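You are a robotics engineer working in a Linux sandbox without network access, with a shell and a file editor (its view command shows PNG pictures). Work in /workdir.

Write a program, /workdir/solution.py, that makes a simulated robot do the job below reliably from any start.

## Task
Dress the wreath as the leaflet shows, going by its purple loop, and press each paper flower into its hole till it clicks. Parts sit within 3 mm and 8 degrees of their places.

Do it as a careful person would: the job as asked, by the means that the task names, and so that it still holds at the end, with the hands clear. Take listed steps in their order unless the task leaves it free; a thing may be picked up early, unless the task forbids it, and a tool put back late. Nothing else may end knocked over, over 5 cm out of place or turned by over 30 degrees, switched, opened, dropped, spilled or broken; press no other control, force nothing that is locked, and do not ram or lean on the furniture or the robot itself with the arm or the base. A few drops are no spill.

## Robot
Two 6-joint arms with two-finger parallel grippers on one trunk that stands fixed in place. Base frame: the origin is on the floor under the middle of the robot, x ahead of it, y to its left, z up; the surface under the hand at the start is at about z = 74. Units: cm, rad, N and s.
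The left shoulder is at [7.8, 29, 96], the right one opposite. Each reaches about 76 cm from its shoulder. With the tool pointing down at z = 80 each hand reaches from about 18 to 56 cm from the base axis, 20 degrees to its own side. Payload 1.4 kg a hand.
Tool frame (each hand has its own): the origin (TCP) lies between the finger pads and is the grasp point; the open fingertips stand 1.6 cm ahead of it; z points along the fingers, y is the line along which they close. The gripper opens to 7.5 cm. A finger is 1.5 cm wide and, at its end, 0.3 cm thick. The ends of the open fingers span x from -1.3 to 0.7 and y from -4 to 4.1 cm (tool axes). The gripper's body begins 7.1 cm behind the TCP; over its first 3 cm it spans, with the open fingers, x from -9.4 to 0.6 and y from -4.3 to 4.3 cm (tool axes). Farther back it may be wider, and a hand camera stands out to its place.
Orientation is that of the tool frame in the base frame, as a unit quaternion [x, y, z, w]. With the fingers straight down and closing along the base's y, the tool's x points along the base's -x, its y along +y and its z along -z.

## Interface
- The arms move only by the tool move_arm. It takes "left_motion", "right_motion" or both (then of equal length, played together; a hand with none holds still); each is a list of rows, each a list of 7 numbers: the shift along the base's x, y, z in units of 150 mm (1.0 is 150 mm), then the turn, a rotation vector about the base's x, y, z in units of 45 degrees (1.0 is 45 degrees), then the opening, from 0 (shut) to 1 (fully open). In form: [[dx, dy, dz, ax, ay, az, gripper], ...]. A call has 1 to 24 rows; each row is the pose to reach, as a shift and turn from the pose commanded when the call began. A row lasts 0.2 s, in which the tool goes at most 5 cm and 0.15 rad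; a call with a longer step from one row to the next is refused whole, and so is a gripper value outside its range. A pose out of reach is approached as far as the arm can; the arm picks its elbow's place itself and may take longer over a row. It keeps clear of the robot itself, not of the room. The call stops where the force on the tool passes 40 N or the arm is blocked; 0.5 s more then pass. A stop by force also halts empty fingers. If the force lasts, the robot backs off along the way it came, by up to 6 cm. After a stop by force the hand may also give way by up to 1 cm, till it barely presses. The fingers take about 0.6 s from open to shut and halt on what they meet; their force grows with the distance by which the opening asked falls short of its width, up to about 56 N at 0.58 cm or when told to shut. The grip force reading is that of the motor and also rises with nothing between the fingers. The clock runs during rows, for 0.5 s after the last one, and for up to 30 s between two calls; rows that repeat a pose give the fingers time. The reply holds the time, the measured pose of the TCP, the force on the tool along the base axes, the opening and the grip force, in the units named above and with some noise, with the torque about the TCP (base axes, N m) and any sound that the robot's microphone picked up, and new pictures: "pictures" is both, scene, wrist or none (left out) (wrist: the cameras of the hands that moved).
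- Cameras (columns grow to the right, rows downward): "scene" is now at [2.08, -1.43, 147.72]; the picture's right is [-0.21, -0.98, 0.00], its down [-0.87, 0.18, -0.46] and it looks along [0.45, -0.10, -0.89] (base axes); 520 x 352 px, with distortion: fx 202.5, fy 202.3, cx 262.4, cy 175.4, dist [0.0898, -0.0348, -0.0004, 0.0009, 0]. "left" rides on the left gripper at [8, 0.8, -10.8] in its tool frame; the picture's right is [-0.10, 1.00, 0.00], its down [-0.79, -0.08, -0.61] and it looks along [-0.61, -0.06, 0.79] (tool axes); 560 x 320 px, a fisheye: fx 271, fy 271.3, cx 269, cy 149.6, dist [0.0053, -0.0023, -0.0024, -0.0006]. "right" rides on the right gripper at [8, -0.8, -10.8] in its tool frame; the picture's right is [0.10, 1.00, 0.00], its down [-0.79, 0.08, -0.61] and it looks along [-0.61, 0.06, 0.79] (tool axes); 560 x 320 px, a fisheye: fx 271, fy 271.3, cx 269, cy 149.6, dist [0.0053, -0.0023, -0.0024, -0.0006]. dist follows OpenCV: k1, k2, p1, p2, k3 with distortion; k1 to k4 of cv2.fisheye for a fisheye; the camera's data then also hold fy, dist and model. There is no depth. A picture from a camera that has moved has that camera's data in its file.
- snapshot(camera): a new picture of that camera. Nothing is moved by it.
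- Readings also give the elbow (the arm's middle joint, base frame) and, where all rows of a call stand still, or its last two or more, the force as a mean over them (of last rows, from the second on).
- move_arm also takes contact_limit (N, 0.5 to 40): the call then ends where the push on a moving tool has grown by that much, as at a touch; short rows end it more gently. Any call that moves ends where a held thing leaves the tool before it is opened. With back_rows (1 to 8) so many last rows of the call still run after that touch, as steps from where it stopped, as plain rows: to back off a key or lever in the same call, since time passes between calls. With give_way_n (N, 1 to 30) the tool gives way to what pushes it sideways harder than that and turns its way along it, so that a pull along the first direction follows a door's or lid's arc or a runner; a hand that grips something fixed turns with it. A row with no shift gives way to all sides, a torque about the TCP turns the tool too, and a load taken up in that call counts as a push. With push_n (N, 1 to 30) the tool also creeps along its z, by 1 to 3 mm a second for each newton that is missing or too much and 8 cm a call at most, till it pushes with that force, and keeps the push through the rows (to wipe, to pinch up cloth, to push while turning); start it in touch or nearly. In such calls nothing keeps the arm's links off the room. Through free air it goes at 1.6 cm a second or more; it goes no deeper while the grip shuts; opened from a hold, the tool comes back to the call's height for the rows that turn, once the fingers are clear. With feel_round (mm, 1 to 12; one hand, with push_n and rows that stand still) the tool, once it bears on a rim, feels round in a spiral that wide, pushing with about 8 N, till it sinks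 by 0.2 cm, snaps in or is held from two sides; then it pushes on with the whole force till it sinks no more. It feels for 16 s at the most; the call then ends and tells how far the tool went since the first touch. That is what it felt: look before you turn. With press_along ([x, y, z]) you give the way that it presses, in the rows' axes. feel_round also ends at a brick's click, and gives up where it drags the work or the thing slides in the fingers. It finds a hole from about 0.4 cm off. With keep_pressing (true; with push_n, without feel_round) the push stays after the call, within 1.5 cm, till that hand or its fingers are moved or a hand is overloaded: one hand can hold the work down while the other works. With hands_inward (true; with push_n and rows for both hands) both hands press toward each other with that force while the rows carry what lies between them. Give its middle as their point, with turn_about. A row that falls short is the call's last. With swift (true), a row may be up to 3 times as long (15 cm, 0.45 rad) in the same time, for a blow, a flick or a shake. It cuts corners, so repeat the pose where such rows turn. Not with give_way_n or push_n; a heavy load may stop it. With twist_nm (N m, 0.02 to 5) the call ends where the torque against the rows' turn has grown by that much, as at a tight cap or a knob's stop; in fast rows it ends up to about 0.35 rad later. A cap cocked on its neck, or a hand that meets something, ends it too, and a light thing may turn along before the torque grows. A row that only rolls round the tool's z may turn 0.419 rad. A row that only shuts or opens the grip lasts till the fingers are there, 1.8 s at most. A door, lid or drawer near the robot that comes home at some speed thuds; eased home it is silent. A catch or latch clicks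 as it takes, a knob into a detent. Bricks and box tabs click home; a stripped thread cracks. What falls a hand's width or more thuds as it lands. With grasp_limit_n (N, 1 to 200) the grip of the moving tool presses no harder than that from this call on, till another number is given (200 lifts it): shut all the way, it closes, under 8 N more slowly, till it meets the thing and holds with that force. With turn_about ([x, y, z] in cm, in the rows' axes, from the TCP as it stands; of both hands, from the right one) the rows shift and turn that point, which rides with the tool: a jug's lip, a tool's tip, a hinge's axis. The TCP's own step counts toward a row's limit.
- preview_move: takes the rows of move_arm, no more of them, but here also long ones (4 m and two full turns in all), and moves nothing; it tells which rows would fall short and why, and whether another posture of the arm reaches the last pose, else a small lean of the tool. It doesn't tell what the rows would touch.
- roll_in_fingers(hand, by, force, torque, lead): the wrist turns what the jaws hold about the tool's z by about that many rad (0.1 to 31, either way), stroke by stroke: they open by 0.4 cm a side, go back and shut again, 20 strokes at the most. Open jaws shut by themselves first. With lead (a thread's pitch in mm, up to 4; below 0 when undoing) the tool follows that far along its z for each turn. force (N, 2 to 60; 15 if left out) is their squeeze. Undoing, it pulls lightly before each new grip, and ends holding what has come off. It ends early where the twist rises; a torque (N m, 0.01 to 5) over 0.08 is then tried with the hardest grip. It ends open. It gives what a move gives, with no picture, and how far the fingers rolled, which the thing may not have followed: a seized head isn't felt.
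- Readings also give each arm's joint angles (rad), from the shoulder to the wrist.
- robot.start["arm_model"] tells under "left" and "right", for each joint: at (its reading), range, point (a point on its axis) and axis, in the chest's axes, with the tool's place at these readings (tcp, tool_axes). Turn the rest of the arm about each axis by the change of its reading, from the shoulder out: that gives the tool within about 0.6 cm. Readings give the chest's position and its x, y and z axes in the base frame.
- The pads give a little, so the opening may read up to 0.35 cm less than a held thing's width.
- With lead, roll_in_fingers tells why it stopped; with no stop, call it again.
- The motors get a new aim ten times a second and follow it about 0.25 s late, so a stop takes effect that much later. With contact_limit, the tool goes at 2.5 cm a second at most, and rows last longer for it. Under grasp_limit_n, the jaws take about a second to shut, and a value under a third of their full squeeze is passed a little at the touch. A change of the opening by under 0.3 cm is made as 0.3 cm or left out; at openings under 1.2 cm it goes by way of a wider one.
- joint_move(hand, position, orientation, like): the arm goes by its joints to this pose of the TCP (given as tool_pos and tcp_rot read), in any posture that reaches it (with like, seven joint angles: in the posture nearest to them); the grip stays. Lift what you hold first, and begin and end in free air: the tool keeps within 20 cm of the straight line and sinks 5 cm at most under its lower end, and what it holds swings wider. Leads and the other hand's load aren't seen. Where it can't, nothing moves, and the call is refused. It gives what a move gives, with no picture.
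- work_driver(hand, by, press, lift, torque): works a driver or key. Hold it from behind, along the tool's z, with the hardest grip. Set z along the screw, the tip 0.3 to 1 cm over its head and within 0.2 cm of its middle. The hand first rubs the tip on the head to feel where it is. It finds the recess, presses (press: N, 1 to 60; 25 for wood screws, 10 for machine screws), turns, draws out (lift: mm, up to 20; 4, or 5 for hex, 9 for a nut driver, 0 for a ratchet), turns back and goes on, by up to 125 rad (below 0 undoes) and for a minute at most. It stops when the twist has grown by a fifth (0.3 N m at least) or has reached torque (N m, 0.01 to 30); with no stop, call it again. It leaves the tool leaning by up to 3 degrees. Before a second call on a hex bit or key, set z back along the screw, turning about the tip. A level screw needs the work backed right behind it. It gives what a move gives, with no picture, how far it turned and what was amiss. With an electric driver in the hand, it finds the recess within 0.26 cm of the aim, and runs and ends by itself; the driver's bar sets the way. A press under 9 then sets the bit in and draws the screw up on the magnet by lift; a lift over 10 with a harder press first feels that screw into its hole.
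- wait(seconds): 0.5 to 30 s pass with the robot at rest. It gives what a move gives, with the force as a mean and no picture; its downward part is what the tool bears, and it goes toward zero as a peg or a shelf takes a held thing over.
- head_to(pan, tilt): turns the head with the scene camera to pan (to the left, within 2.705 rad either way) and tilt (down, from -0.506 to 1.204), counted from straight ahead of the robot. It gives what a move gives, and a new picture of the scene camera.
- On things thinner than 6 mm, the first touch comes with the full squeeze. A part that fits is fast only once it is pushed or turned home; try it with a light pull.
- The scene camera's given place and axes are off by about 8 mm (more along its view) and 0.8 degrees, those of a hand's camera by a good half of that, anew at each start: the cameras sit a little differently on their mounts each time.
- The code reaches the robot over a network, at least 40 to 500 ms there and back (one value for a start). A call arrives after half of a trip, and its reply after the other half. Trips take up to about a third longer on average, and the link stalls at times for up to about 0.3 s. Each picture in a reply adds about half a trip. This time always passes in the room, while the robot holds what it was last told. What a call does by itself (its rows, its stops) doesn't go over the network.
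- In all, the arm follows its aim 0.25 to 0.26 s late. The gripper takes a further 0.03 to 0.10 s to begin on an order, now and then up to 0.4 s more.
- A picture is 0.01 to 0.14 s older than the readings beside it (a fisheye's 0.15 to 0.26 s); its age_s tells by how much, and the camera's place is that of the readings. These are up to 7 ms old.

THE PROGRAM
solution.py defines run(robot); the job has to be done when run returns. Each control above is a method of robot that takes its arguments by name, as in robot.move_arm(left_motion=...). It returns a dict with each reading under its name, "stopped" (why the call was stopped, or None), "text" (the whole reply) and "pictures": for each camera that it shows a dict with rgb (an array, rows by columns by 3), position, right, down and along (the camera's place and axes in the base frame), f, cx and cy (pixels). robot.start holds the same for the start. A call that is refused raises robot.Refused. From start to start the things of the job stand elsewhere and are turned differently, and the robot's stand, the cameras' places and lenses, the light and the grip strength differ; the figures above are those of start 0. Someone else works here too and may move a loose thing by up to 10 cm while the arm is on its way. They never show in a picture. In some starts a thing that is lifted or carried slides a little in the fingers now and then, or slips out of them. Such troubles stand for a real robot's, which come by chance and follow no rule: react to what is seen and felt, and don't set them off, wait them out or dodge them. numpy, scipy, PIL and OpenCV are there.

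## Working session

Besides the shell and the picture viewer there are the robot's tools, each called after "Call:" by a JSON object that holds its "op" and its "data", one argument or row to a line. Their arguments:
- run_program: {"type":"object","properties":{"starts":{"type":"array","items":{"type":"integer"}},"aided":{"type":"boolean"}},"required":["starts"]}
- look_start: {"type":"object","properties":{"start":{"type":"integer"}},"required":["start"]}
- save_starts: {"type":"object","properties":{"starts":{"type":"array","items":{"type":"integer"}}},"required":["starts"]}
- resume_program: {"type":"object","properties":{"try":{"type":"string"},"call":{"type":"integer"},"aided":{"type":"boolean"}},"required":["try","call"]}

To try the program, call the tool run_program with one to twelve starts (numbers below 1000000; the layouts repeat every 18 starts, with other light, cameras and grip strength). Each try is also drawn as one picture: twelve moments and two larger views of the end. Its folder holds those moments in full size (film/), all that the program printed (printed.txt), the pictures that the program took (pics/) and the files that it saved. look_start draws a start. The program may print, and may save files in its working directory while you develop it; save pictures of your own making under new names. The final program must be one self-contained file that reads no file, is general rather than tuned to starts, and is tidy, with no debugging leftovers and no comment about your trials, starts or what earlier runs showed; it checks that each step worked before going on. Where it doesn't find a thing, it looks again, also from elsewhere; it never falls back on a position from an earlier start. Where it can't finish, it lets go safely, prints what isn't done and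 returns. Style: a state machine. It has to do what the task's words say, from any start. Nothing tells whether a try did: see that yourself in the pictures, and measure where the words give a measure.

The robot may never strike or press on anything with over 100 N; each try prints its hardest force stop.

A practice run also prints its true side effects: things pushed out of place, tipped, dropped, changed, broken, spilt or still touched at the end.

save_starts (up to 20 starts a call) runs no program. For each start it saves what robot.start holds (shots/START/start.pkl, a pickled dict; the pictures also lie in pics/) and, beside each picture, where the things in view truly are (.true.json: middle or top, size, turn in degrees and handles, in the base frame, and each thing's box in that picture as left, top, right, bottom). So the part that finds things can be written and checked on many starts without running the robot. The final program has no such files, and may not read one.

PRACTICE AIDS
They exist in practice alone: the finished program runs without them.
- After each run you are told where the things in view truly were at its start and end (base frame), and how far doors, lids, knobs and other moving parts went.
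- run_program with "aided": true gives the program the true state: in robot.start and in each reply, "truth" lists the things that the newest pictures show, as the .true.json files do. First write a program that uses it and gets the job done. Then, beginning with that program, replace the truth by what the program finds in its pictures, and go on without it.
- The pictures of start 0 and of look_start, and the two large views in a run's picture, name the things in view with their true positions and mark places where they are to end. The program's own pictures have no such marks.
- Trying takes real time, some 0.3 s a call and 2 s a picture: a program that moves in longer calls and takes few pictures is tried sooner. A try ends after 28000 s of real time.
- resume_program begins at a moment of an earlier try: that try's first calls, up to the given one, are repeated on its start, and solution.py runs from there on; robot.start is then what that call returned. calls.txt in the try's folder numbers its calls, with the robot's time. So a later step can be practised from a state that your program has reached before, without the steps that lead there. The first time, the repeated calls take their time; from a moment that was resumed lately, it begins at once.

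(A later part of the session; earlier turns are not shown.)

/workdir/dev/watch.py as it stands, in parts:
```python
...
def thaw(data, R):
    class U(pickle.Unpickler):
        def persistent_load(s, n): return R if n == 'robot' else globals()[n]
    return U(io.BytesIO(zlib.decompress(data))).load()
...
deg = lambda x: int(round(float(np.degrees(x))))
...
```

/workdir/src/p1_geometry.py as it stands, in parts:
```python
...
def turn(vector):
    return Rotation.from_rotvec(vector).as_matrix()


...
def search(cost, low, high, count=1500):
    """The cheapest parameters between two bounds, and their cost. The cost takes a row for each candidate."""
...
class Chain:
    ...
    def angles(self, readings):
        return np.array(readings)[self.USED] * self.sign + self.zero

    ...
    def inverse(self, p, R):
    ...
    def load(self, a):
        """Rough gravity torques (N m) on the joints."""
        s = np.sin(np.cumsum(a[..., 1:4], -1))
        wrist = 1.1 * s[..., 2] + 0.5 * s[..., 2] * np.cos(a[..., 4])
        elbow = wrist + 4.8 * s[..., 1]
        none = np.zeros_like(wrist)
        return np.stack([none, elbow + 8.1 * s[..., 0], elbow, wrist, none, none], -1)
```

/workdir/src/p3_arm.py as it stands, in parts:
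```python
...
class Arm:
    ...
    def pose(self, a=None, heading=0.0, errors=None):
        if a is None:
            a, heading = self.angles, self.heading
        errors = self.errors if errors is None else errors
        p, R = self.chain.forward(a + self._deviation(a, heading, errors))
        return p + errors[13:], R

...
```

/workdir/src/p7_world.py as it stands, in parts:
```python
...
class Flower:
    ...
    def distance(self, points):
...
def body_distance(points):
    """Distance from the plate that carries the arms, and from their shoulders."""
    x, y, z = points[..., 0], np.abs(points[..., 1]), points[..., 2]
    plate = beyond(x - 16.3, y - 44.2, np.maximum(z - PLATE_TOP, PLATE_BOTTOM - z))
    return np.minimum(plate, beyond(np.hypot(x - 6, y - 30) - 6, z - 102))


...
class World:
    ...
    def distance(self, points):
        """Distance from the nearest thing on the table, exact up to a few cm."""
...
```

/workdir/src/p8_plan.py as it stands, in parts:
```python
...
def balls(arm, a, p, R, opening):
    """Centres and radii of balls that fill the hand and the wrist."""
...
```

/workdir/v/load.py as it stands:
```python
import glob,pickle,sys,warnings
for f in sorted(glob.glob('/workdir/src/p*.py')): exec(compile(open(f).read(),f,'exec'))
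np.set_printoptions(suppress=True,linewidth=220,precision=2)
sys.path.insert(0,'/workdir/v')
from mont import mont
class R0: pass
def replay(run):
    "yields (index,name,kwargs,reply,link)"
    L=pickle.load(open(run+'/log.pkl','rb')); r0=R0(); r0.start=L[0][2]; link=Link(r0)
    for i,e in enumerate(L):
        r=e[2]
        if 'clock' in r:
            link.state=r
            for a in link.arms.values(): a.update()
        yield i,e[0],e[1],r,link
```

Call:
{"op": "run_program", "data": {
  "starts": [54,55,56,58,60,62,63,64,65,68,69,70],
  "aided": true
}}

```text
start 54: the program ran to its end; ended at 490 s after 219 calls; force stops 0; side effects: wreath ball1 broken; picture: runs/025_start54/film.png
truly, at the start (base frame, cm): leafy wreath ring middle [39.1, -11.9, 75.2], turned -88.0 degrees; peony head middle [55.8, 21.3, 76.5], turned 144.0 degrees; rose head middle [49.1, -53.8, 75.2], turned 94.0 degrees; chrysanthemum head middle [62.0, -38.5, 76.2], turned 137.0 degrees; hydrangea head middle [30.1, 27.7, 76.6], turned -4.0 degrees; rose head middle [23.8, -55.2, 75.2], turned -127.0 degrees; rose head middle [39.2, 27.5, 75.2], turned -9.0 degrees; peony head middle [48.7, -33.1, 76.5], turned -136.0 degrees; chrysanthemum head middle [20.1, 8.4, 76.2], turned -178.0 degrees; rose head middle [33.3, 19.7, 77.1], turned -90.0 degrees; hydrangea head middle [52.2, -47.0, 76.6], turned 178.0 degrees; rose head middle [19.3, -43.3, 75.2], turned -95.0 degrees; chrysanthemum head middle [56.0, 12.2, 76.2], turned -117.0 degrees; peony head middle [32.5, -55.5, 76.5], turned -72.0 degrees; rose head middle [22.4, 22.1, 76.2], turned 170.0 degrees; chrysanthemum head middle [42.6, 8.5, 76.2], turned 31.0 degrees
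truly, at the end (base frame, cm): leafy wreath ring middle [39.1, -11.9, 75.2], turned -88.0 degrees; peony head middle [55.8, 21.4, 76.5], turned 144.0 degrees; rose head middle [49.1, -53.8, 75.2], turned 94.0 degrees; chrysanthemum head middle [65.2, -43.5, 76.2], turned -103.0 degrees; hydrangea head middle [31.9, 29.5, 75.6], turned 85.0 degrees; rose head middle [23.8, -55.2, 75.2], turned -127.0 degrees; rose head middle [39.2, 27.5, 75.2], turned -9.0 degrees; peony head middle [47.3, -31.3, 75.5], turned -177.0 degrees; chrysanthemum head middle [20.1, 8.4, 76.2], turned -178.0 degrees; rose head middle [33.3, 19.7, 77.1], turned -90.0 degrees; hydrangea head middle [56.9, -47.2, 76.0], turned 46.0 degrees; rose head middle [19.3, -43.3, 75.2], turned -95.0 degrees; chrysanthemum head middle [56.7, 12.0, 75.4], turned -87.0 degrees; peony head middle [29.5, -55.5, 75.5], turned 3.0 degrees; rose head middle [22.4, 22.1, 76.2], turned 170.0 degrees; chrysanthemum head middle [39.4, 5.6, 76.1], turned -102.0 degrees

start 55: the program ran to its end; ended at 381 s after 203 calls; force stops 0; side effects: none; picture: runs/025_start55/film.png
truly, at the start (base frame, cm): leafy wreath ring middle [39.6, -2.4, 75.2], turned 88.0 degrees; peony head middle [23.0, 42.2, 76.5], turned -149.0 degrees; rose head middle [33.3, -30.7, 77.1], turned -90.0 degrees; chrysanthemum head middle [20.9, -23.0, 76.2], turned 24.0 degrees; hydrangea head middle [40.1, 43.5, 76.6], turned -96.0 degrees; rose head middle [34.8, -42.3, 75.2], turned -102.0 degrees; rose head middle [37.0, 17.6, 75.2], turned -164.0 degrees; peony head middle [61.7, -36.2, 76.5], turned 16.0 degrees; chrysanthemum head middle [46.3, 19.6, 76.2], turned -4.0 degrees; rose head middle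 [24.4, 20.5, 75.2], turned 72.0 degrees; hydrangea head middle [44.8, -41.3, 76.6], turned 22.0 degrees; rose head middle [24.7, -36.9, 75.2], turned 45.0 degrees; chrysanthemum head middle [63.1, 37.2, 76.2], turned 177.0 degrees; peony head middle [58.8, -25.9, 76.5], turned 136.0 degrees; rose head middle [33.8, 47.7, 75.2], turned 70.0 degrees; chrysanthemum head middle [55.8, 38.6, 76.2], turned 140.0 degrees
truly, at the end (base frame, cm): leafy wreath ring middle [39.6, -2.4, 75.2], turned 88.0 degrees; peony head middle [23.0, 42.2, 76.5], turned -149.0 degrees; rose head middle [33.3, -30.7, 77.1], turned -90.0 degrees; chrysanthemum head middle [20.9, -23.0, 76.2], turned 24.0 degrees; hydrangea head middle [41.7, 45.1, 75.6], turned -74.0 degrees; rose head middle [34.8, -42.3, 75.2], turned -102.0 degrees; rose head middle [36.9, 17.9, 75.2], turned 171.0 degrees; peony head middle [61.7, -36.0, 76.5], turned 14.0 degrees; chrysanthemum head middle [41.3, 18.8, 76.3], turned -151.0 degrees; rose head middle [24.4, 20.5, 75.2], turned 72.0 degrees; hydrangea head middle [47.0, -41.6, 75.6], turned 24.0 degrees; rose head middle [24.7, -36.9, 75.2], turned 45.0 degrees; chrysanthemum head middle [69.7, 35.7, 76.2], turned -48.0 degrees; peony head middle [58.5, -28.1, 75.5], turned 155.0 degrees; rose head middle [33.8, 47.7, 75.2], turned 70.0 degrees; chrysanthemum head middle [59.3, 37.9, 76.0], turned 26.0 degrees

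start 56: the program ran to its end; ended at 388 s after 197 calls; force stops 0; side effects: wreath mum1 broken; wreath mum3 broken; picture: runs/025_start56/film.png
truly, at the start (base frame, cm): leafy wreath ring middle [45.2, -2.8, 75.2], turned -94.0 degrees; peony head middle [30.9, 22.3, 77.3], turned -90.0 degrees; rose head middle [56.6, -33.6, 76.2], turned 16.0 degrees; chrysanthemum head middle [72.8, -38.3, 76.2], turned -4.0 degrees; hydrangea head middle [62.2, 18.9, 76.6], turned -176.0 degrees; rose head middle [37.2, -41.2, 76.3], turned -101.0 degrees; rose head middle [38.3, 22.3, 77.1], turned -90.0 degrees; peony head middle [24.3, -32.1, 76.5], turned 175.0 degrees; chrysanthemum head middle [33.9, 41.2, 76.2], turned -122.0 degrees; rose head middle [25.2, 21.8, 75.2], turned -25.0 degrees; hydrangea head middle [29.0, -44.1, 76.6], turned -86.0 degrees; rose head middle [36.2, -24.0, 75.2], turned 35.0 degrees; chrysanthemum head middle [65.5, 25.3, 76.2], turned -170.0 degrees; peony head middle [49.4, -43.6, 76.5], turned 33.0 degrees; rose head middle [55.3, 35.6, 75.2], turned -11.0 degrees; chrysanthemum head middle [53.0, 42.3, 76.2], turned 85.0 degrees
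truly, at the end (base frame, cm): leafy wreath ring middle [45.2, -2.8, 75.2], turned -94.0 degrees; peony head middle [30.9, 22.3, 77.3], turned -90.0 degrees; rose head middle [56.6, -33.6, 76.2], turned 16.0 degrees; chrysanthemum head middle [71.1, -36.2, 75.4], turned -55.0 degrees; hydrangea head middle [61.0, 17.2, 75.5], turned 170.0 degrees; rose head middle [37.2, -41.2, 76.3], turned -101.0 degrees; rose head middle [38.3, 22.3, 77.1], turned -90.0 degrees; peony head middle [24.3, -32.1, 76.5], turned 175.0 degrees; chrysanthemum head middle [34.6, 35.2, 76.2], turned 137.0 degrees; rose head middle [25.2, 21.8, 75.2], turned -25.0 degrees; hydrangea head middle [29.2, -44.2, 76.6], turned -85.0 degrees; rose head middle [36.2, -24.0, 75.2], turned 35.0 degrees; chrysanthemum head middle [65.5, 25.6, 76.2], turned -170.0 degrees; peony head middle [49.2, -43.7, 76.5], turned 35.0 degrees; rose head middle [55.3, 35.6, 75.2], turned -11.0 degrees; chrysanthemum head middle [52.7, 43.6, 75.4], turned 109.0 degrees

start 58: the program ran to its end; ended at 410 s after 209 calls; force stops 0; side effects: wreath mum1 broken; wreath ball1 broken; picture: runs/025_start58/film.png
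truly, at the start (base frame, cm): leafy wreath ring middle [43.8, -4.1, 75.2], turned 2.0 degrees; peony head middle [71.8, 22.8, 76.5], turned -41.0 degrees; rose head middle [39.2, -50.2, 75.2], turned -104.0 degrees; chrysanthemum head middle [67.8, -36.8, 76.2], turned 25.0 degrees; hydrangea head middle [58.1, 24.7, 77.4], turned -90.0 degrees; rose head middle [31.3, -41.7, 75.2], turned -4.0 degrees; rose head middle [36.4, 33.9, 75.2], turned 76.0 degrees; peony head middle [29.4, -28.6, 76.5], turned 140.0 degrees; chrysanthemum head middle [30.1, 20.6, 76.2], turned -91.0 degrees; rose head middle [43.3, 24.7, 77.1], turned -90.0 degrees; hydrangea head middle [61.3, -37.3, 76.6], turned -90.0 degrees; rose head middle [66.6, -26.5, 75.2], turned -21.0 degrees; chrysanthemum head middle [54.2, 35.6, 76.2], turned -12.0 degrees; peony head middle [50.2, -52.1, 76.5], turned -138.0 degrees; rose head middle [63.2, 2.4, 75.2], turned -94.0 degrees; chrysanthemum head middle [43.7, 34.1, 76.2], turned -19.0 degrees
truly, at the end (base frame, cm): leafy wreath ring middle [43.8, -4.1, 75.2], turned 2.0 degrees; peony head middle [76.5, 21.1, 75.5], turned -83.0 degrees; rose head middle [39.2, -50.2, 75.2], turned -104.0 degrees; chrysanthemum head middle [74.4, -36.1, 76.2], turned 171.0 degrees; hydrangea head middle [58.1, 24.7, 77.4], turned -90.0 degrees; rose head middle [31.3, -41.7, 75.2], turned -4.0 degrees; rose head middle [36.4, 33.9, 75.2], turned 76.0 degrees; peony head middle [29.9, -30.7, 75.5], turned -168.0 degrees; chrysanthemum head middle [30.3, 20.7, 76.2], turned -93.0 degrees; rose head middle [43.3, 24.7, 77.1], turned -90.0 degrees; hydrangea head middle [63.6, -38.0, 75.6], turned -83.0 degrees; rose head middle [66.6, -26.5, 75.2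], turned -21.0 degrees; chrysanthemum head middle [54.3, 35.6, 76.2], turned -12.0 degrees; peony head middle [50.7, -52.0, 76.5], turned -137.0 degrees; rose head middle [63.2, 2.4, 75.2], turned -94.0 degrees; chrysanthemum head middle [44.4, 34.4, 75.4], turned -18.0 degrees

start 60: the program ran to its end; ended at 447 s after 223 calls; force stops 0; side effects: wreath peony0 broken; picture: runs/025_start60/film.png
truly, at the start (base frame, cm): leafy wreath ring middle [51.6, 1.9, 75.2], turned -89.0 degrees; peony head middle [29.7, 22.3, 76.5], turned 167.0 degrees; rose head middle [28.4, -24.8, 75.2], turned -162.0 degrees; chrysanthemum head middle [72.4, -38.6, 76.2], turned 82.0 degrees; hydrangea head middle [67.4, 34.6, 76.6], turned -114.0 degrees; rose head middle [29.8, -13.3, 75.2], turned -118.0 degrees; rose head middle [36.5, 33.3, 76.2], turned 133.0 degrees; peony head middle [59.2, -46.2, 76.5], turned -105.0 degrees; chrysanthemum head middle [62.9, 25.9, 76.2], turned 106.0 degrees; rose head middle [43.5, 41.7, 75.2], turned 16.0 degrees; hydrangea head middle [42.8, -47.7, 76.6], turned -57.0 degrees; rose head middle [50.6, -18.6, 75.2], turned 63.0 degrees; chrysanthemum head middle [30.5, 15.5, 76.2], turned 82.0 degrees; peony head middle [64.8, -19.5, 76.5], turned -2.0 degrees; rose head middle [29.2, 30.5, 75.2], turned -2.0 degrees; chrysanthemum head middle [50.7, 22.3, 77.0], turned -90.0 degrees
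truly, at the end (base frame, cm): leafy wreath ring middle [51.6, 1.9, 75.2], turned -89.0 degrees; peony head middle [29.3, 22.3, 76.5], turned 173.0 degrees; rose head middle [28.4, -24.8, 75.2], turned -162.0 degrees; chrysanthemum head middle [71.1, -38.8, 75.4], turned 54.0 degrees; hydrangea head middle [65.8, 33.3, 75.6], turned -78.0 degrees; rose head middle [29.8, -13.3, 75.2], turned -118.0 degrees; rose head middle [36.5, 33.3, 76.2], turned 133.0 degrees; peony head middle [59.4, -46.2, 76.5], turned -105.0 degrees; chrysanthemum head middle [63.1, 25.7, 76.2], turned 106.0 degrees; rose head middle [43.5, 41.7, 75.2], turned 16.0 degrees; hydrangea head middle [42.1, -45.7, 75.6], turned -46.0 degrees; rose head middle [50.6, -18.6, 75.2], turned 63.0 degrees; chrysanthemum head middle [30.8, 15.4, 76.2], turned 82.0 degrees; peony head middle [64.9, -19.3, 76.5], turned -4.0 degrees; rose head middle [29.2, 30.5, 75.2], turned -2.0 degrees; chrysanthemum head middle [50.7, 22.3, 77.0], turned -90.0 degrees

start 62: the program ran to its end; ended at 443 s after 209 calls; force stops 0; side effects: none; picture: runs/025_start62/film.png
truly, at the start (base frame, cm): leafy wreath ring middle [49.1, 5.3, 75.2], turned -95.0 degrees; peony head middle [29.4, 29.1, 76.5], turned -92.0 degrees; rose head middle [29.6, -27.3, 75.2], turned -106.0 degrees; chrysanthemum head middle [48.7, -16.0, 76.2], turned 8.0 degrees; hydrangea head middle [51.6, 45.3, 76.6], turned 79.0 degrees; rose head middle [33.6, -37.1, 76.3], turned -89.0 degrees; rose head middle [43.4, 27.0, 77.1], turned -92.0 degrees; peony head middle [43.9, -40.1, 76.5], turned -147.0 degrees; chrysanthemum head middle [58.2, 26.6, 77.0], turned -92.0 degrees; rose head middle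 [42.0, 37.9, 76.2], turned 51.0 degrees; hydrangea head middle [64.8, -17.4, 76.6], turned 161.0 degrees; rose head middle [55.6, -40.7, 75.2], turned -1.0 degrees; chrysanthemum head middle [75.4, 22.1, 76.2], turned 65.0 degrees; peony head middle [32.9, -16.4, 76.5], turned 158.0 degrees; rose head middle [62.0, 34.8, 76.2], turned -32.0 degrees; chrysanthemum head middle [31.1, 46.7, 76.2], turned 8.0 degrees
truly, at the end (base frame, cm): leafy wreath ring middle [49.1, 5.3, 75.2], turned -95.0 degrees; peony head middle [29.4, 29.1, 76.5], turned -92.0 degrees; rose head middle [29.6, -27.3, 75.2], turned -106.0 degrees; chrysanthemum head middle [52.8, -12.0, 76.2], turned -96.0 degrees; hydrangea head middle [51.6, 45.3, 76.6], turned 79.0 degrees; rose head middle [33.6, -37.1, 76.3], turned -89.0 degrees; rose head middle [43.4, 27.0, 77.1], turned -92.0 degrees; peony head middle [40.2, -43.4, 75.5], turned 106.0 degrees; chrysanthemum head middle [58.2, 26.6, 77.0], turned -92.0 degrees; rose head middle [42.0, 37.9, 76.2], turned 51.0 degrees; hydrangea head middle [64.2, -15.1, 75.6], turned -178.0 degrees; rose head middle [55.6, -40.7, 75.2], turned -1.0 degrees; chrysanthemum head middle [75.4, 22.1, 76.2], turned 65.0 degrees; peony head middle [32.4, -16.2, 76.5], turned 161.0 degrees; rose head middle [62.0, 34.8, 76.2], turned -32.0 degrees; chrysanthemum head middle [33.1, 40.7, 76.2], turned 11.0 degrees

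start 63: the program ran to its end; ended at 354 s after 192 calls; force stops 0; side effects: wreath peony0 broken; wreath mum0 broken; wreath peony2 broken; picture: runs/025_start63/film.png
truly, at the start (base frame, cm): leafy wreath ring middle [48.5, -12.9, 75.2], turned -90.0 degrees; peony head middle [30.1, 19.5, 76.5], turned -180.0 degrees; rose head middle [32.4, -33.8, 75.2], turned 73.0 degrees; chrysanthemum head middle [45.8, -54.1, 76.2], turned -163.0 degrees; hydrangea head middle [71.9, 18.0, 76.6], turned -129.0 degrees; rose head middle [29.7, -42.6, 75.2], turned -125.0 degrees; rose head middle [53.3, 5.6, 75.2], turned -106.0 degrees; peony head middle [53.6, -54.1, 76.5], turned 173.0 degrees; chrysanthemum head middle [42.6, 9.1, 76.2], turned -95.0 degrees; rose head middle [64.0, 11.4, 75.2], turned 58.0 degrees; hydrangea head middle [54.9, -37.9, 77.4], turned 120.0 degrees; rose head middle [48.8, -33.5, 75.2], turned 16.0 degrees; chrysanthemum head middle [49.1, 20.0, 77.0], turned -91.0 degrees; peony head middle [36.1, -53.7, 76.5], turned -46.0 degrees; rose head middle [34.4, 31.5, 75.2], turned -1.0 degrees; chrysanthemum head middle [63.7, 30.3, 76.2], turned -97.0 degrees
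truly, at the end (base frame, cm): leafy wreath ring middle [48.5, -12.9, 75.2], turned -90.0 degrees; peony head middle [29.8, 21.4, 75.5], turned -172.0 degrees; rose head middle [32.4, -33.8, 75.2], turned 73.0 degrees; chrysanthemum head middle [45.7, -54.3, 75.4], turned -163.0 degrees; hydrangea head middle [71.3, 12.7, 76.2], turned 122.0 degrees; rose head middle [29.7, -42.6, 75.2], turned -125.0 degrees; rose head middle [53.3, 5.6, 75.2], turned -106.0 degrees; peony head middle [55.7, -53.9, 75.5], turned -178.0 degrees; chrysanthemum head middle [42.6, 3.2, 76.3], turned 94.0 degrees; rose head middle [64.0, 11.4, 75.2], turned 58.0 degrees; hydrangea head middle [54.9, -37.9, 77.4], turned 120.0 degrees; rose head middle [48.8, -33.5, 75.2], turned 16.0 degrees; chrysanthemum head middle [49.1, 20.0, 77.0], turned -91.0 degrees; peony head middle [37.8, -52.4, 75.4], turned -65.0 degrees; rose head middle [34.4, 31.5, 75.2], turned -1.0 degrees; chrysanthemum head middle [60.1, 37.2, 75.5], turned 106.0 degrees

start 64: the program ran to its end; ended at 429 s after 220 calls; force stops 0; side effects: wreath ball1 broken; picture: runs/025_start64/film.png
truly, at the start (base frame, cm): leafy wreath ring middle [48.1, -3.6, 75.2], turned -90.0 degrees; peony head middle [32.4, 27.1, 76.5], turned -58.0 degrees; rose head middle [49.5, -44.3, 75.2], turned -5.0 degrees; chrysanthemum head middle [41.2, -25.0, 76.2], turned 0.0 degrees; hydrangea head middle [72.0, 29.6, 76.6], turned 166.0 degrees; rose head middle [39.7, -44.5, 75.2], turned -47.0 degrees; rose head middle [46.0, 37.5, 75.2], turned 137.0 degrees; peony head middle [58.7, -40.2, 76.5], turned -87.0 degrees; chrysanthemum head middle [48.0, 16.9, 76.2], turned -142.0 degrees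; rose head middle [65.7, 21.3, 75.2], turned 75.0 degrees; hydrangea head middle [67.7, -24.2, 76.6], turned -13.0 degrees; rose head middle [31.1, -24.7, 75.2], turned -97.0 degrees; chrysanthemum head middle [53.5, 37.3, 76.2], turned -11.0 degrees; peony head middle [65.4, -32.3, 76.5], turned 134.0 degrees; rose head middle [31.4, 43.1, 75.2], turned 62.0 degrees; chrysanthemum head middle [39.4, 36.9, 76.2], turned 130.0 degrees
truly, at the end (base frame, cm): leafy wreath ring middle [48.1, -3.6, 75.2], turned -90.0 degrees; peony head middle [31.3, 25.6, 75.5], turned -38.0 degrees; rose head middle [49.5, -44.3, 75.2], turned -5.0 degrees; chrysanthemum head middle [31.3, -19.1, 76.1], turned 28.0 degrees; hydrangea head middle [72.0, 29.6, 76.6], turned 166.0 degrees; rose head middle [39.7, -44.5, 75.2], turned -47.0 degrees; rose head middle [46.3, 37.9, 75.2], turned 106.0 degrees; peony head middle [58.8, -40.2, 76.5], turned -87.0 degrees; chrysanthemum head middle [48.0, 17.7, 75.4], turned -133.0 degrees; rose head middle [65.7, 21.3, 75.2], turned 75.0 degrees; hydrangea head middle [65.9, -25.0, 75.6], turned -53.0 degrees; rose head middle [30.8, -24.7, 75.2], turned -123.0 degrees; chrysanthemum head middle [53.7, 37.4, 75.4], turned -17.0 degrees; peony head middle [65.4, -31.9, 76.5], turned 135.0 degrees; rose head middle [31.4, 43.1, 75.2], turned 62.0 degrees; chrysanthemum head middle [44.8, 34.4, 76.0], turned -14.0 degrees

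start 65: the program ran to its end; ended at 448 s after 226 calls; force stops 0; side effects: wreath peony1 broken; picture: runs/025_start65/film.png
truly, at the start (base frame, cm): leafy wreath ring middle [48.5, 7.1, 75.2], turned -90.0 degrees; peony head middle [41.2, 28.9, 76.5], turned -101.0 degrees; rose head middle [57.8, -12.0, 75.2], turned 43.0 degrees; chrysanthemum head middle [57.3, -37.8, 76.2], turned -28.0 degrees; hydrangea head middle [35.0, 45.3, 75.6], turned 175.0 degrees; rose head middle [69.7, -19.2, 75.2], turned -79.0 degrees; rose head middle [53.8, 26.4, 75.2], turned -179.0 degrees; peony head middle [34.3, -36.9, 76.5], turned 160.0 degrees; chrysanthemum head middle [70.3, 38.8, 76.2], turned 84.0 degrees; rose head middle [29.1, 27.3, 75.2], turned 14.0 degrees; hydrangea head middle [54.4, -30.1, 76.6], turned -12.0 degrees; rose head middle [44.0, -14.1, 75.2], turned -50.0 degrees; chrysanthemum head middle [56.2, 44.8, 76.2], turned -114.0 degrees; peony head middle [71.9, -25.9, 76.5], turned -84.0 degrees; rose head middle [41.0, 51.5, 75.2], turned -21.0 degrees; chrysanthemum head middle [67.3, 29.7, 76.2], turned 107.0 degrees
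truly, at the end (base frame, cm): leafy wreath ring middle [48.5, 7.1, 75.2], turned -90.0 degrees; peony head middle [41.4, 28.8, 76.5], turned -102.0 degrees; rose head middle [57.8, -12.0, 75.2], turned 43.0 degrees; chrysanthemum head middle [56.2, -43.1, 76.2], turned -4.0 degrees; rose head middle [69.7, -19.2, 75.2], turned -79.0 degrees; rose head middle [53.8, 26.4, 75.2], turned -179.0 degrees; peony head middle [34.2, -36.5, 76.5], turned 159.0 degrees; chrysanthemum head middle [70.8, 40.1, 75.4], turned 48.0 degrees; rose head middle [29.1, 27.3, 75.2], turned 14.0 degrees; hydrangea head middle [54.8, -32.2, 75.6], turned 39.0 degrees; rose head middle [44.0, -14.1, 75.2], turned -50.0 degrees; peony head middle [72.0, -26.3, 75.5], turned -57.0 degrees; rose head middle [41.0, 51.5, 75.2], turned -21.0 degrees; chrysanthemum head middle [67.1, 29.8, 75.4], turned 87.0 degrees; flower block middle [47.0, 36.0, 75.1], turned -90.0 degrees; leaflet middle [82.8, 7.1, 87.3], turned -90.0 degrees

start 68: the program ran to its end; ended at 317 s after 164 calls; force stops 0; side effects: none; picture: runs/025_start68/film.png
truly, at the start (base frame, cm): leafy wreath ring middle [41.6, -3.5, 75.2], turned -89.0 degrees; peony head middle [21.5, 21.5, 76.5], turned 87.0 degrees; rose head middle [59.8, -38.4, 75.2], turned -177.0 degrees; chrysanthemum head middle [20.4, -21.6, 76.2], turned 100.0 degrees; hydrangea head middle [49.8, 36.5, 76.6], turned -52.0 degrees; rose head middle [20.4, -35.7, 76.3], turned 159.0 degrees; rose head middle [28.0, 15.0, 76.3], turned -99.0 degrees; peony head middle [23.2, -46.5, 76.5], turned -65.0 degrees; chrysanthemum head middle [60.6, 25.7, 76.2], turned 53.0 degrees; rose head middle [36.0, 39.3, 75.2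], turned -92.0 degrees; hydrangea head middle [57.9, -27.2, 76.6], turned 47.0 degrees; rose head middle [52.8, -47.5, 75.2], turned 79.0 degrees; chrysanthemum head middle [42.7, 37.4, 76.2], turned -2.0 degrees; peony head middle [31.1, -42.1, 76.5], turned 177.0 degrees; rose head middle [29.7, 40.8, 75.2], turned 77.0 degrees; chrysanthemum head middle [47.0, 17.2, 76.2], turned 18.0 degrees
truly, at the end (base frame, cm): leafy wreath ring middle [41.6, -3.5, 75.2], turned -89.0 degrees; peony head middle [19.6, 22.1, 75.5], turned 82.0 degrees; rose head middle [59.8, -38.4, 75.2], turned -177.0 degrees; chrysanthemum head middle [20.4, -21.6, 76.2], turned 100.0 degrees; hydrangea head middle [47.8, 40.5, 76.0], turned 67.0 degrees; rose head middle [20.4, -35.7, 76.3], turned 159.0 degrees; rose head middle [28.0, 15.0, 76.3], turned -99.0 degrees; peony head middle [23.2, -46.5, 76.5], turned -65.0 degrees; chrysanthemum head middle [54.9, 26.2, 76.2], turned 105.0 degrees; rose head middle [33.6, 37.7, 75.2], turned -162.0 degrees; hydrangea head middle [58.6, -29.9, 75.6], turned 140.0 degrees; rose head middle [52.8, -47.5, 75.2], turned 79.0 degrees; chrysanthemum head middle [37.4, 37.8, 76.3], turned 173.0 degrees; peony head middle [30.3, -41.0, 75.5], turned -157.0 degrees; rose head middle [29.7, 40.8, 75.2], turned 77.0 degrees; chrysanthemum head middle [47.2, 13.6, 76.0], turned -17.0 degrees

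start 69: the program ran to its end; ended at 376 s after 200 calls; force stops 0; side effects: wreath ball0 broken; picture: runs/025_start69/film.png
truly, at the start (base frame, cm): leafy wreath ring middle [48.5, -7.9, 75.2], turned -90.0 degrees; peony head middle [30.2, 28.7, 76.5], turned 178.0 degrees; rose head middle [66.9, -35.7, 75.2], turned -47.0 degrees; chrysanthemum head middle [46.0, -27.3, 76.2], turned 5.0 degrees; hydrangea head middle [66.8, 24.3, 76.6], turned 9.0 degrees; rose head middle [73.1, -37.0, 75.2], turned 162.0 degrees; rose head middle [68.8, 7.7, 75.2], turned -91.0 degrees; peony head middle [48.0, -50.5, 76.5], turned 86.0 degrees; chrysanthemum head middle [67.5, 14.0, 76.2], turned 0.0 degrees; rose head middle [31.6, 11.2, 75.2], turned -150.0 degrees; hydrangea head middle [63.7, -50.4, 76.6], turned 178.0 degrees; rose head middle [35.6, -49.6, 75.2], turned 110.0 degrees; chrysanthemum head middle [38.7, 31.6, 76.2], turned 111.0 degrees; peony head middle [29.0, -38.9, 76.5], turned 9.0 degrees; rose head middle [58.5, 34.1, 75.2], turned 115.0 degrees; chrysanthemum head middle [53.2, 8.8, 76.3], turned -132.0 degrees
truly, at the end (base frame, cm): leafy wreath ring middle [48.5, -7.9, 75.2], turned -90.0 degrees; peony head middle [28.2, 28.3, 75.5], turned 167.0 degrees; rose head middle [66.9, -35.7, 75.2], turned -47.0 degrees; chrysanthemum head middle [46.0, -27.4, 75.4], turned 19.0 degrees; hydrangea head middle [67.0, 24.3, 76.6], turned 9.0 degrees; rose head middle [73.1, -37.0, 75.2], turned 162.0 degrees; rose head middle [68.8, 7.7, 75.2], turned -91.0 degrees; peony head middle [48.2, -50.1, 76.5], turned 83.0 degrees; chrysanthemum head middle [67.5, 14.0, 76.2], turned 0.0 degrees; rose head middle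 [31.6, 11.2, 75.2], turned -150.0 degrees; hydrangea head middle [63.7, -50.3, 76.6], turned 178.0 degrees; rose head middle [35.6, -49.6, 75.2], turned 110.0 degrees; chrysanthemum head middle [33.0, 28.8, 76.4], turned 151.0 degrees; peony head middle [30.5, -37.5, 75.5], turned -3.0 degrees; rose head middle [58.5, 34.1, 75.2], turned 115.0 degrees; chrysanthemum head middle [53.2, 8.8, 76.3], turned -132.0 degrees

start 70: the program ran to its end; ended at 508 s after 221 calls; force stops 0; side effects: none; picture: runs/025_start70/film.png
truly, at the start (base frame, cm): leafy wreath ring middle [48.5, -7.9, 75.2], turned -90.0 degrees; peony head middle [28.7, 17.0, 76.5], turned -2.0 degrees; rose head middle [29.8, -41.4, 75.2], turned -2.0 degrees; chrysanthemum head middle [33.1, -52.3, 76.2], turned 154.0 degrees; hydrangea head middle [58.1, 24.7, 77.4], turned -90.0 degrees; rose head middle [41.6, -27.9, 76.2], turned 104.0 degrees; rose head middle [58.0, 11.1, 75.2], turned -79.0 degrees; peony head middle [51.7, -29.0, 76.5], turned 54.0 degrees; chrysanthemum head middle [47.2, 31.3, 76.2], turned 117.0 degrees; rose head middle [37.8, 32.7, 75.2], turned 143.0 degrees; hydrangea head middle [65.1, -51.7, 76.6], turned 160.0 degrees; rose head middle [52.3, -48.5, 75.2], turned 117.0 degrees; chrysanthemum head middle [62.1, 32.7, 76.2], turned 10.0 degrees; peony head middle [67.1, -30.7, 76.5], turned 175.0 degrees; rose head middle [64.5, 20.9, 75.2], turned -157.0 degrees; chrysanthemum head middle [69.8, 14.2, 76.2], turned -112.0 degrees
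truly, at the end (base frame, cm): leafy wreath ring middle [48.5, -7.9, 75.2], turned -90.0 degrees; peony head middle [28.7, 16.9, 76.5], turned -2.0 degrees; rose head middle [29.8, -41.4, 75.2], turned -2.0 degrees; chrysanthemum head middle [34.2, -50.4, 75.4], turned 97.0 degrees; hydrangea head middle [58.1, 24.7, 77.4], turned -90.0 degrees; rose head middle [41.6, -27.9, 76.2], turned 104.0 degrees; rose head middle [58.0, 11.1, 75.2], turned -79.0 degrees; peony head middle [52.0, -29.0, 76.5], turned 54.0 degrees; chrysanthemum head middle [52.2, 29.0, 76.2], turned -37.0 degrees; rose head middle [37.8, 32.7, 75.2], turned 143.0 degrees; hydrangea head middle [65.1, -51.7, 76.6], turned 160.0 degrees; rose head middle [52.3, -48.5, 75.2], turned 117.0 degrees; chrysanthemum head middle [62.5, 32.0, 75.4], turned 16.0 degrees; peony head middle [68.5, -29.2, 75.5], turned 165.0 degrees; rose head middle [64.5, 20.9, 75.2], turned -157.0 degrees; chrysanthemum head middle [69.4, 15.1, 75.4], turned -114.0 degrees
```

```bash
cd /workdir; python3 - <<'EOF'
import pickle,glob
R=[]
for d in sorted(glob.glob('runs/025_*')): R+=[(*r,d[-2:]) for r in pickle.load(open(d+'/close.pkl','rb'))]
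for r in sorted(R,key=lambda r:(r[0],r[1])): print(r[0],r[1][:3],r[2],'t',r[3],r[4],r[5],*r[6:])
EOF
grep -B1 -A2 crack runs/025_start5[46]/notes.txt | cut -c1-160 | grep -v lastlook
```

```text
0 blu [-0.28, 0.41, 0.53] t 0 5 [-0.05, -0.28, 0.03] 4.29 18.1 4.29 55
0 pin [-0.2, 0.21, 0.5] t 0 7 [-0.05, -0.41, 0.03] 4.58 16.5 4.58 54
0 pin [-0.3, 0.09, 0.69] t 0 1 [-0.1, -0.19, 0.05] 4.59 16.3 4.59 56
0 pin [-0.39, -0.18, 0.56] t 0 4 [-0.04, 0.09, 0.02] 4.61 16.5 4.61 58
0 pin [-0.38, -0.22, 0.59] t 0 1 [-0.04, 0.2, 0.02] 4.62 16.4 4.62 60
0 pin [-0.19, -0.45, 0.55] t 0 56 [4.6, -1.22, -1.71] 0.0 19.3 0.0 62
0 pin [-0.23, -0.23, 0.53] t 0 2 [-0.09, 0.1, 0.05] 4.54 16.2 4.54 65
0 pin [-0.26, -0.06, 0.38] t 0 1 [0.0, 0.0, 0.0] 4.62 16.6 4.62 69
0 pin [-0.46, -0.27, 0.53] t 0 3 [0.04, 0.13, -0.03] 4.62 17.2 4.62 70
0 yel [-0.24, -0.6, 0.78] t 0 52 [2.66, 0.1, -0.93] 0.03 0.1 0.03 56
0 yel [-0.09, 0.44, 0.56] t 0 53 [-0.2, -0.16, 1.07] 3.22 16.2 3.22 58
0 yel [-0.09, -0.43, 0.41] t 0 171 [-5.05, 0.1, 3.05] 0.0 18.5 0.0 63
0 yel [-0.23, -0.24, 0.62] t 0 52 [-0.32, 0.07, 1.02] 3.38 16.2 3.38 64
0 yel [0.09, 0.43, 0.78] t 0 4 [-0.01, -0.4, 0.0] 3.64 16.8 3.64 65
0 yel [-0.32, 0.15, 0.59] t 0 3 [-0.09, 0.2, -0.05] 3.71 18.3 3.71 68
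0 yel [0.04, 0.36, 0.42] t 0 6 [0.09, -0.2, -0.06] 3.7 15.8 3.7 69
0 yel [-0.22, 0.24, 0.57] t 0 5 [-0.15, -0.11, 0.09] 3.71 16.4 3.71 70
1 blu [-0.27, 0.53, 0.48] t 0 8 [-0.29, -0.3, 0.17] 4.34 0.0 4.03 54
1 blu [0.02, -0.11, 0.74] t 0 2 [-0.07, -0.05, 0.05] 4.34 0.1 4.03 56
1 blu [-0.22, -0.49, 0.47] t 0 4 [-0.54, 0.51, 0.09] 4.48 6.8 4.42 62
1 blu [-0.18, 0.05, 0.53] t 0 2 [-0.04, -0.27, 0.08] 4.36 0.0 4.06 64
1 blu [-0.24, -0.29, 0.5] t 0 3 [-0.1, 0.19, -0.06] 4.36 42.2 4.07 68
1 pin [-0.44, 0.34, 0.52] t 0 0 [-0.06, -0.44, -0.02] 4.56 0.0 4.28 63
1 pin [-0.01, -0.4, 0.54] t 0 5 [0.03, 0.28, -0.03] 4.52 0.1 4.22 63
1 pin [-0.28, 0.25, 0.81] t 0 57 [0.25, -0.62, 0.85] 4.56 0.1 2.41 65
1 pin [-0.34, 0.29, 0.45] t 0 5 [0.02, -0.28, 0.01] 4.67 5.2 4.56 69
1 pin [-0.26, 0.35, 0.67] t 0 1 [-0.03, -0.3, 0.03] 4.65 13.1 4.62 70
1 yel [-0.23, 0.11, 0.54] t 0 2 [-0.36, -0.11, -0.01] 3.42 35.4 3.45 55
1 yel [-0.33, 0.41, 0.65] t 0 8 [-0.06, -0.41, 0.04] 3.7 0.1 3.39 56
1 yel [-0.39, -0.07, 0.6] t 0 0 [-0.11, 0.16, 0.05] 3.7 0.1 3.41 58
1 yel [-0.14, 0.12, 0.53] t 0 1 [-0.24, -0.23, -0.1] 3.54 7.4 3.49 60
1 yel [-0.29, -0.52, 0.65] t 0 7 [-0.19, 0.84, 0.01] 3.64 11.3 3.61 65
1 yel [0.06, -0.33, 0.54] t 0 11 [0.11, 0.39, -0.08] 3.4 39.6 3.43 69
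1 yel [-0.08, -0.4, 0.75] t 0 52 [0.67, 0.99, 0.18] 3.71 0.1 3.04 70
2 blu [-0.15, -0.48, 0.5] t 0 6 [-0.07, 0.4, 0.04] 4.44 10.3 4.38 55
2 blu [-0.19, -0.43, 0.75] t 0 3 [-0.24, 0.68, 0.04] 4.37 0.1 4.06 58
2 blu [-0.25, -0.35, 0.43] t 0 6 [-0.07, 0.27, 0.04] 4.44 12.2 4.42 60
2 blu [-0.12, -0.01, 0.65] t 0 0 [-0.18, 0.08, 0.11] 4.35 0.0 4.08 69
2 pin [-0.16, -0.04, 0.6] t 0 0 [-0.01, 0.1, 0.01] 4.55 11.9 4.5 54
2 pin [-0.14, 0.46, 0.5] t 0 3 [-0.07, -0.56, 0.04] 4.58 0.1 4.32 55
2 pin [-0.12, 0.31, 0.59] t 0 0 [0.01, -0.4, -0.06] 4.51 0.1 4.19 60
2 pin [-0.26, 0.09, 0.52] t 0 0 [0.0, 0.0, 0.0] 4.58 3.9 4.45 62
2 pin [-0.3, -0.37, 0.48] t 0 0 [0.1, 0.53, -0.06] 4.54 11.4 4.51 62
2 pin [-0.36, -0.28, 0.5] t 0 0 [-0.06, 0.41, 0.04] 4.26 38.7 4.17 65
2 yel [-0.04, 0.41, 0.71] t 0 25 [-0.09, -0.69, 0.17] 3.61 9.7 3.56 54
2 yel [-0.27, -0.28, 0.45] t 0 3 [0.06, 0.21, -0.04] 3.67 0.1 3.33 56
2 yel [-0.16, 0.48, 0.66] t 0 16 [-0.09, -0.76, 0.05] 3.68 0.1 3.4 63
2 yel [-0.14, -0.37, 0.45] t 0 21 [-0.11, 0.76, 0.16] 3.66 3.0 3.56 64
2 yel [-0.19, 0.49, 0.6] t 0 16 [-0.23, -0.51, 0.16] 3.64 10.7 3.58 65
2 yel [-0.42, -0.13, 0.41] t 0 6 [-0.17, 0.28, -0.01] 3.74 4.4 3.64 68
2 yel [-0.15, 0.18, 0.65] t 0 6 [-0.07, -0.23, -0.07] 3.67 4.7 3.6 70
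3 blu [-0.39, -0.4, 0.48] t 0 1 [0.01, 0.22, -0.0] 4.59 0.0 4.34 56
3 blu [-0.37, 0.09, 0.63] t 0 86 [3.59, -3.96, -0.14] 4.56 0.1 0.0 63
3 blu [-0.22, -0.44, 0.61] t 0 56 [-1.53, -1.34, 2.15] 4.61 0.0 0.0 68
3 blu [0.01, 0.04, 0.51] t 0 0 [0.0, 0.0, 0.0] 4.58 0.0 4.38 70
3 pin [-0.37, 0.32, 0.5] t 0 10 [-0.13, -0.65, 0.1] 4.81 1.0 4.63 54
3 pin [-0.15, -0.29, 0.63] t 0 1 [-0.07, 0.18, 0.04] 4.81 0.0 4.55 55
3 pin [-0.27, 0.06, 0.64] t 0 2 [-0.03, 0.14, 0.0] 4.81 0.8 4.61 64
3 pin [-0.22, -0.17, 0.62] t 0 2 [-0.01, 0.3, -0.01] 4.8 0.1 4.52 64
3 pin [-0.25, -0.38, 0.42] t 0 0 [-0.03, 0.45, 0.02] 4.81 0.1 4.48 69
3 yel [-0.3, -0.05, 0.57] t 0 8 [0.03, 0.2, -0.01] 3.9 0.1 3.67 54
3 yel [-0.21, 0.26, 0.61] t 0 4 [-0.06, -0.07, 0.04] 3.86 0.2 3.68 55
3 yel [-0.14, -0.07, 0.54] t 0 2 [0.0, 0.0, 0.0] 3.89 0.0 3.65 58
3 yel [-0.11, 0.4, 0.87] t 0 52 [1.06, -1.1, -0.16] 3.9 0.1 2.95 60
3 yel [-0.49, -0.18, 0.4] t 0 1 [-0.14, 0.15, 0.09] 3.89 0.2 3.7 60
3 yel [-0.31, 0.24, 0.63] t 0 9 [0.09, -0.39, -0.06] 3.9 0.1 3.65 62
3 yel [-0.3, -0.48, 0.46] t 0 180 [5.31, 1.04, -3.28] 3.87 0.1 0.0 62
3 yel [-0.13, -0.25, 0.66] t 0 62 [-0.57, 0.63, 1.06] 3.89 0.0 2.58 65
4 blu [-0.22, -0.52, 0.38] t 0 13 [-0.31, 0.53, 0.17] 4.39 6.6 4.32 54
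4 blu [-0.33, 0.36, 0.51] t 0 4 [0.04, -0.2, -0.02] 4.46 5.0 4.37 60
4 blu [-0.06, 0.04, 0.43] t 0 0 [0.0, 0.0, 0.0] 4.42 2.8 4.26 62
4 blu [0.1, -0.57, 0.73] t 0 11 [-0.19, 0.38, 0.13] 4.45 4.3 4.34 65
4 blu [-0.03, -0.1, 0.48] t 0 0 [0.08, 0.18, -0.04] 4.48 4.0 4.35 69
4 pin [0.14, -0.59, 0.59] t 0 2 [0.07, 0.5, -0.04] 4.63 7.1 4.56 58
4 pin [0.16, -0.18, 0.64] t 0 1 [-0.02, 0.22, 0.01] 4.59 4.8 4.51 60
4 pin [-0.16, 0.44, 0.61] t 0 3 [-0.37, -0.49, 0.02] 4.68 6.3 4.58 63
4 pin [-0.14, 0.05, 0.77] t 0 1 [-0.04, 0.09, 0.03] 4.68 6.6 4.6 64
4 pin [-0.38, -0.28, 0.47] t 0 7 [0.05, 0.31, -0.01] 4.61 5.4 4.5 68
4 pin [-0.32, -0.1, 0.48] t 0 1 [0.0, 0.0, 0.0] 4.69 6.4 4.62 70
4 yel [-0.17, 0.27, 0.64] t 0 114 [-2.47, -3.01, 1.87] 0.0 16.9 0.0 54
4 yel [-0.25, -0.06, 0.59] t 0 5 [0.03, 0.09, -0.02] 3.68 5.6 3.6 55
4 yel [-0.25, -0.16, 0.5] t 0 1 [-0.03, 0.2, 0.02] 3.7 20.3 3.7 56
4 yel [-0.24, -0.4, 0.56] t 0 11 [-0.37, 0.34, 0.11] 3.74 6.8 3.67 64
4 yel [-0.02, 0.39, 0.62] t 0 22 [-0.02, -0.27, 0.14] 3.6 6.0 3.53 70
runs/025_start54/notes.txt:153:    !! move_arm stopped in row 1 (right hand): the held thing left the tool; the commanded pose is now the measured one ['heard: 
runs/025_start54/notes.txt-156: CLOSE 1 blue [-0.27, 0.53, 0.48] 0 8 [-0.29, -0.3, 0.17] 4.34 0.0 4.03
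runs/025_start54/notes.txt-166:    fit t 6 [55.57 11.68 76.27] slip [-0.06  0.02 -0.01] like 0.93
--
runs/025_start56/notes.txt:112:    !! move_arm  ['heard: crack']
runs/025_start56/notes.txt-114: CLOSE 2 yellow [-0.27, -0.28, 0.45] 0 3 [0.06, 0.21, -0.04] 3.67 0.1 3.33
runs/025_start56/notes.txt-124:    fit t 4 [ 28.7  -43.97  77.71] slip [-0.02 -0.02 -0.03] like 1.01
--
runs/025_start56/notes.txt:192:    !! move_arm stopped in row 1 (left hand): the held thing left the tool; the commanded pose is now the measured one ['heard: c
runs/025_start56/notes.txt-195: CLOSE 1 yellow [-0.33, 0.41, 0.65] 0 8 [-0.06, -0.41, 0.04] 3.7 0.1 3.39
```

```bash
cd /workdir; cat > v/m5.py <<'EOF'
exec(open('/workdir/v/rr.py').read())
import glob
for d in sorted(glob.glob(f'/workdir/runs/{sys.argv[1]}_*')):
    N=open(d+'/notes.txt').read()
    ev=[(int(l.split(':')[0]),l) for l in N.split('\n') if "robot's body" in l or 'passed its limit' in l]
    if not ev: continue
    L=pickle.load(open(d+'/log.pkl','rb')); fr=pickle.load(open(d+'/frozen.pkl','rb'))
    for i,l in ev:
        j=thaw([f for f in fr if f[0]<i][-1][2],None); n,k,r=L[i]; sd='left' if 'left_motion' in k else 'right'; arm=j.link.arms[sd]
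        q=i-1
        while not (L[q][0]=='joint_move' and L[q][1]['hand']==sd): q-=1
        p,M=np.array(L[q][1]['position']),Rotation.from_quat(L[q][1]['orientation']).as_matrix()
        for nn,kk,rr in L[q+1:i]:
            if sd+'_motion' in kk: m=np.array(kk[sd+'_motion'][-1]); p,M=p+15*m[:3],turn(m[3:6]*np.pi/4)@M
        m=np.array(k[sd+'_motion']); P,MM=p+15*m[:,:3],turn(m[:,3:6]*np.pi/4)@M; A=arm.chain.inverse(P,MM)
        if 'body' in l:
            c,rad=balls(arm,A,P,MM,m[0,6]*7.5); g=body_distance(c)-rad; row=int(re.search(r'row (\d+)',l)[1])-1
            print(d[-2:],i,sd,[f for f in fr if f[0]<i][-1][1],'row',row+1,'/',len(m),'gaps',g.min(1)[max(0,row-2):row+2].round(2),'end',g[-1].min().round(2),'ball',g[row].argmin(),c[row,g[row].argmin()].round(1),re.findall('short by [\d.]+',l),'o',round(m[0,6]*7.5,1))
        else:
            a=arm.chain.angles(r[sd+'_joint angles']); pp,MM=arm.pose(a); c,rad=balls(arm,a,pp,MM,m[0,6]*7.5); g=j.world.distance(c)-rad
            print(d[-2:],i,sd,'FORCE',[f for f in fr if f[0]<i][-1][1],len(m),l[16:200],'gap',g.min().round(2),g.argmin(),c[g.argmin()].round(1),r[sd+'_wrist_force'],r[sd+'_wrist_torque'],'lean',deg(np.arccos(-MM[2,2])),pp.round(1))
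EOF
python3 v/m5.py 022 2>&1 | cut -c1-330 | grep -v Warn
```

```text
  print(d[-2:],i,sd,[f for f in fr if f[0]<i][-1][1],'row',row+1,'/',len(m),'gaps',g.min(1)[max(0,row-2):row+2].round(2),'end',g[-1].min().round(2),'ball',g[row].argmin(),c[row,g[row].argmin()].round(1),re.findall('short by [\d.]+',l),'o',round(m[0,6]*7.5,1))
36 929 right take row 13 / 15 gaps [4.92 2.06 0.92 0.92] end 0.92 ball 0 [ 17.4 -40.2  80.7] ['short by 0.6'] o 4.4
36 934 right take row 5 / 12 gaps [0.2  0.17 0.19 0.11] end 0.3 ball 7 [ 17.  -38.9  80.2] ['short by 0.4'] o 4.8
37 83 left take row 9 / 13 gaps [2.04 1.85 1.62 1.35] end 1.15 ball 40 [ 19.6 -17.5  88. ] ['short by 0.5'] o 7.0
39 749 right FORCE take 12 arm stopped in row 12 (right hand): the force on the tool passed its limit at 40 N (the readings are from after the stop); the commanded pose is now the measured one [] gap -0.21 19 [ 25.6 -20.9  74.9] [-0.4, -0.5, 2.5] [-0.18, -0.23, -0.14] lean 48 [ 22.7 -21.8  75.8]
45 624 left FORCE lay_down 3 arm stopped in row 1 (left hand): the force on the tool passed its limit at 40 N (the readings are from after the stop); the commanded pose is now the measured one [] gap 1.49 18 [37.3  3.3 77.9] [-1.2, 1.0, 3.0] [-0.01, -0.06, -0.06] lean 37 [39.7  4.5 79.3]
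49 295 right take row 11 / 13 gaps [0.64 0.47 0.25 0.25] end 0.25 ball 6 [ 17.  -18.   79.8] ['short by 0.4'] o 5.2
49 814 left take row 5 / 12 gaps [ 0.26  0.01 -0.22 -0.06] end 0.41 ball 18 [ 16.3 -10.3  79.4] ['short by 0.9'] o 4.6
49 831 left take row 5 / 13 gaps [ 0.51  0.24 -0.03  0.03] end 0.59 ball 18 [ 16.5 -10.4  79.7] ['short by 0.6'] o 4.7
49 867 left take row 4 / 4 gaps [0.27 0.04 0.08] end 0.08 ball 0 [16.6 -6.  80.2] ['short by 1.0'] o 5.9
49 994 left take row 5 / 12 gaps [ 0.4   0.15 -0.09  0.05] end 0.22 ball 18 [16.4 -9.8 79.3] ['short by 0.9'] o 4.4
49 1019 right take row 6 / 13 gaps [ 0.31  0.04 -0.23 -0.09] end 0.25 ball 18 [16.3 -9.1 79.7] ['short by 0.9'] o 4.5
49 1075 left take row 4 / 13 gaps [ 0.5   0.26  0.01 -0.23] end 0.41 ball 18 [16.5 -9.7 80.5] ['short by 0.5'] o 4.4
50 81 right FORCE take 12 rm stopped in row 11 (right hand): the force on the tool passed its limit at 40 N (the readings are from after the stop); the commanded pose is now the measured one [] gap 0.79 27 [ 23.9 -38.6  77.2] [0.4, 0.3, 2.0] [-0.17, -0.47, 0.15] lean 36 [ 20.3 -34.9  78.3]
50 785 right FORCE take 12 arm stopped in row 12 (right hand): the force on the tool passed its limit at 40 N (the readings are from after the stop); the commanded pose is now the measured one [] gap 1.05 19 [ 30.8 -47.8  75.3] [-0.6, 0.1, 2.6] [-0.5, 0.77, -0.46] lean 40 [ 30.9 -51.8  76.6]
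```

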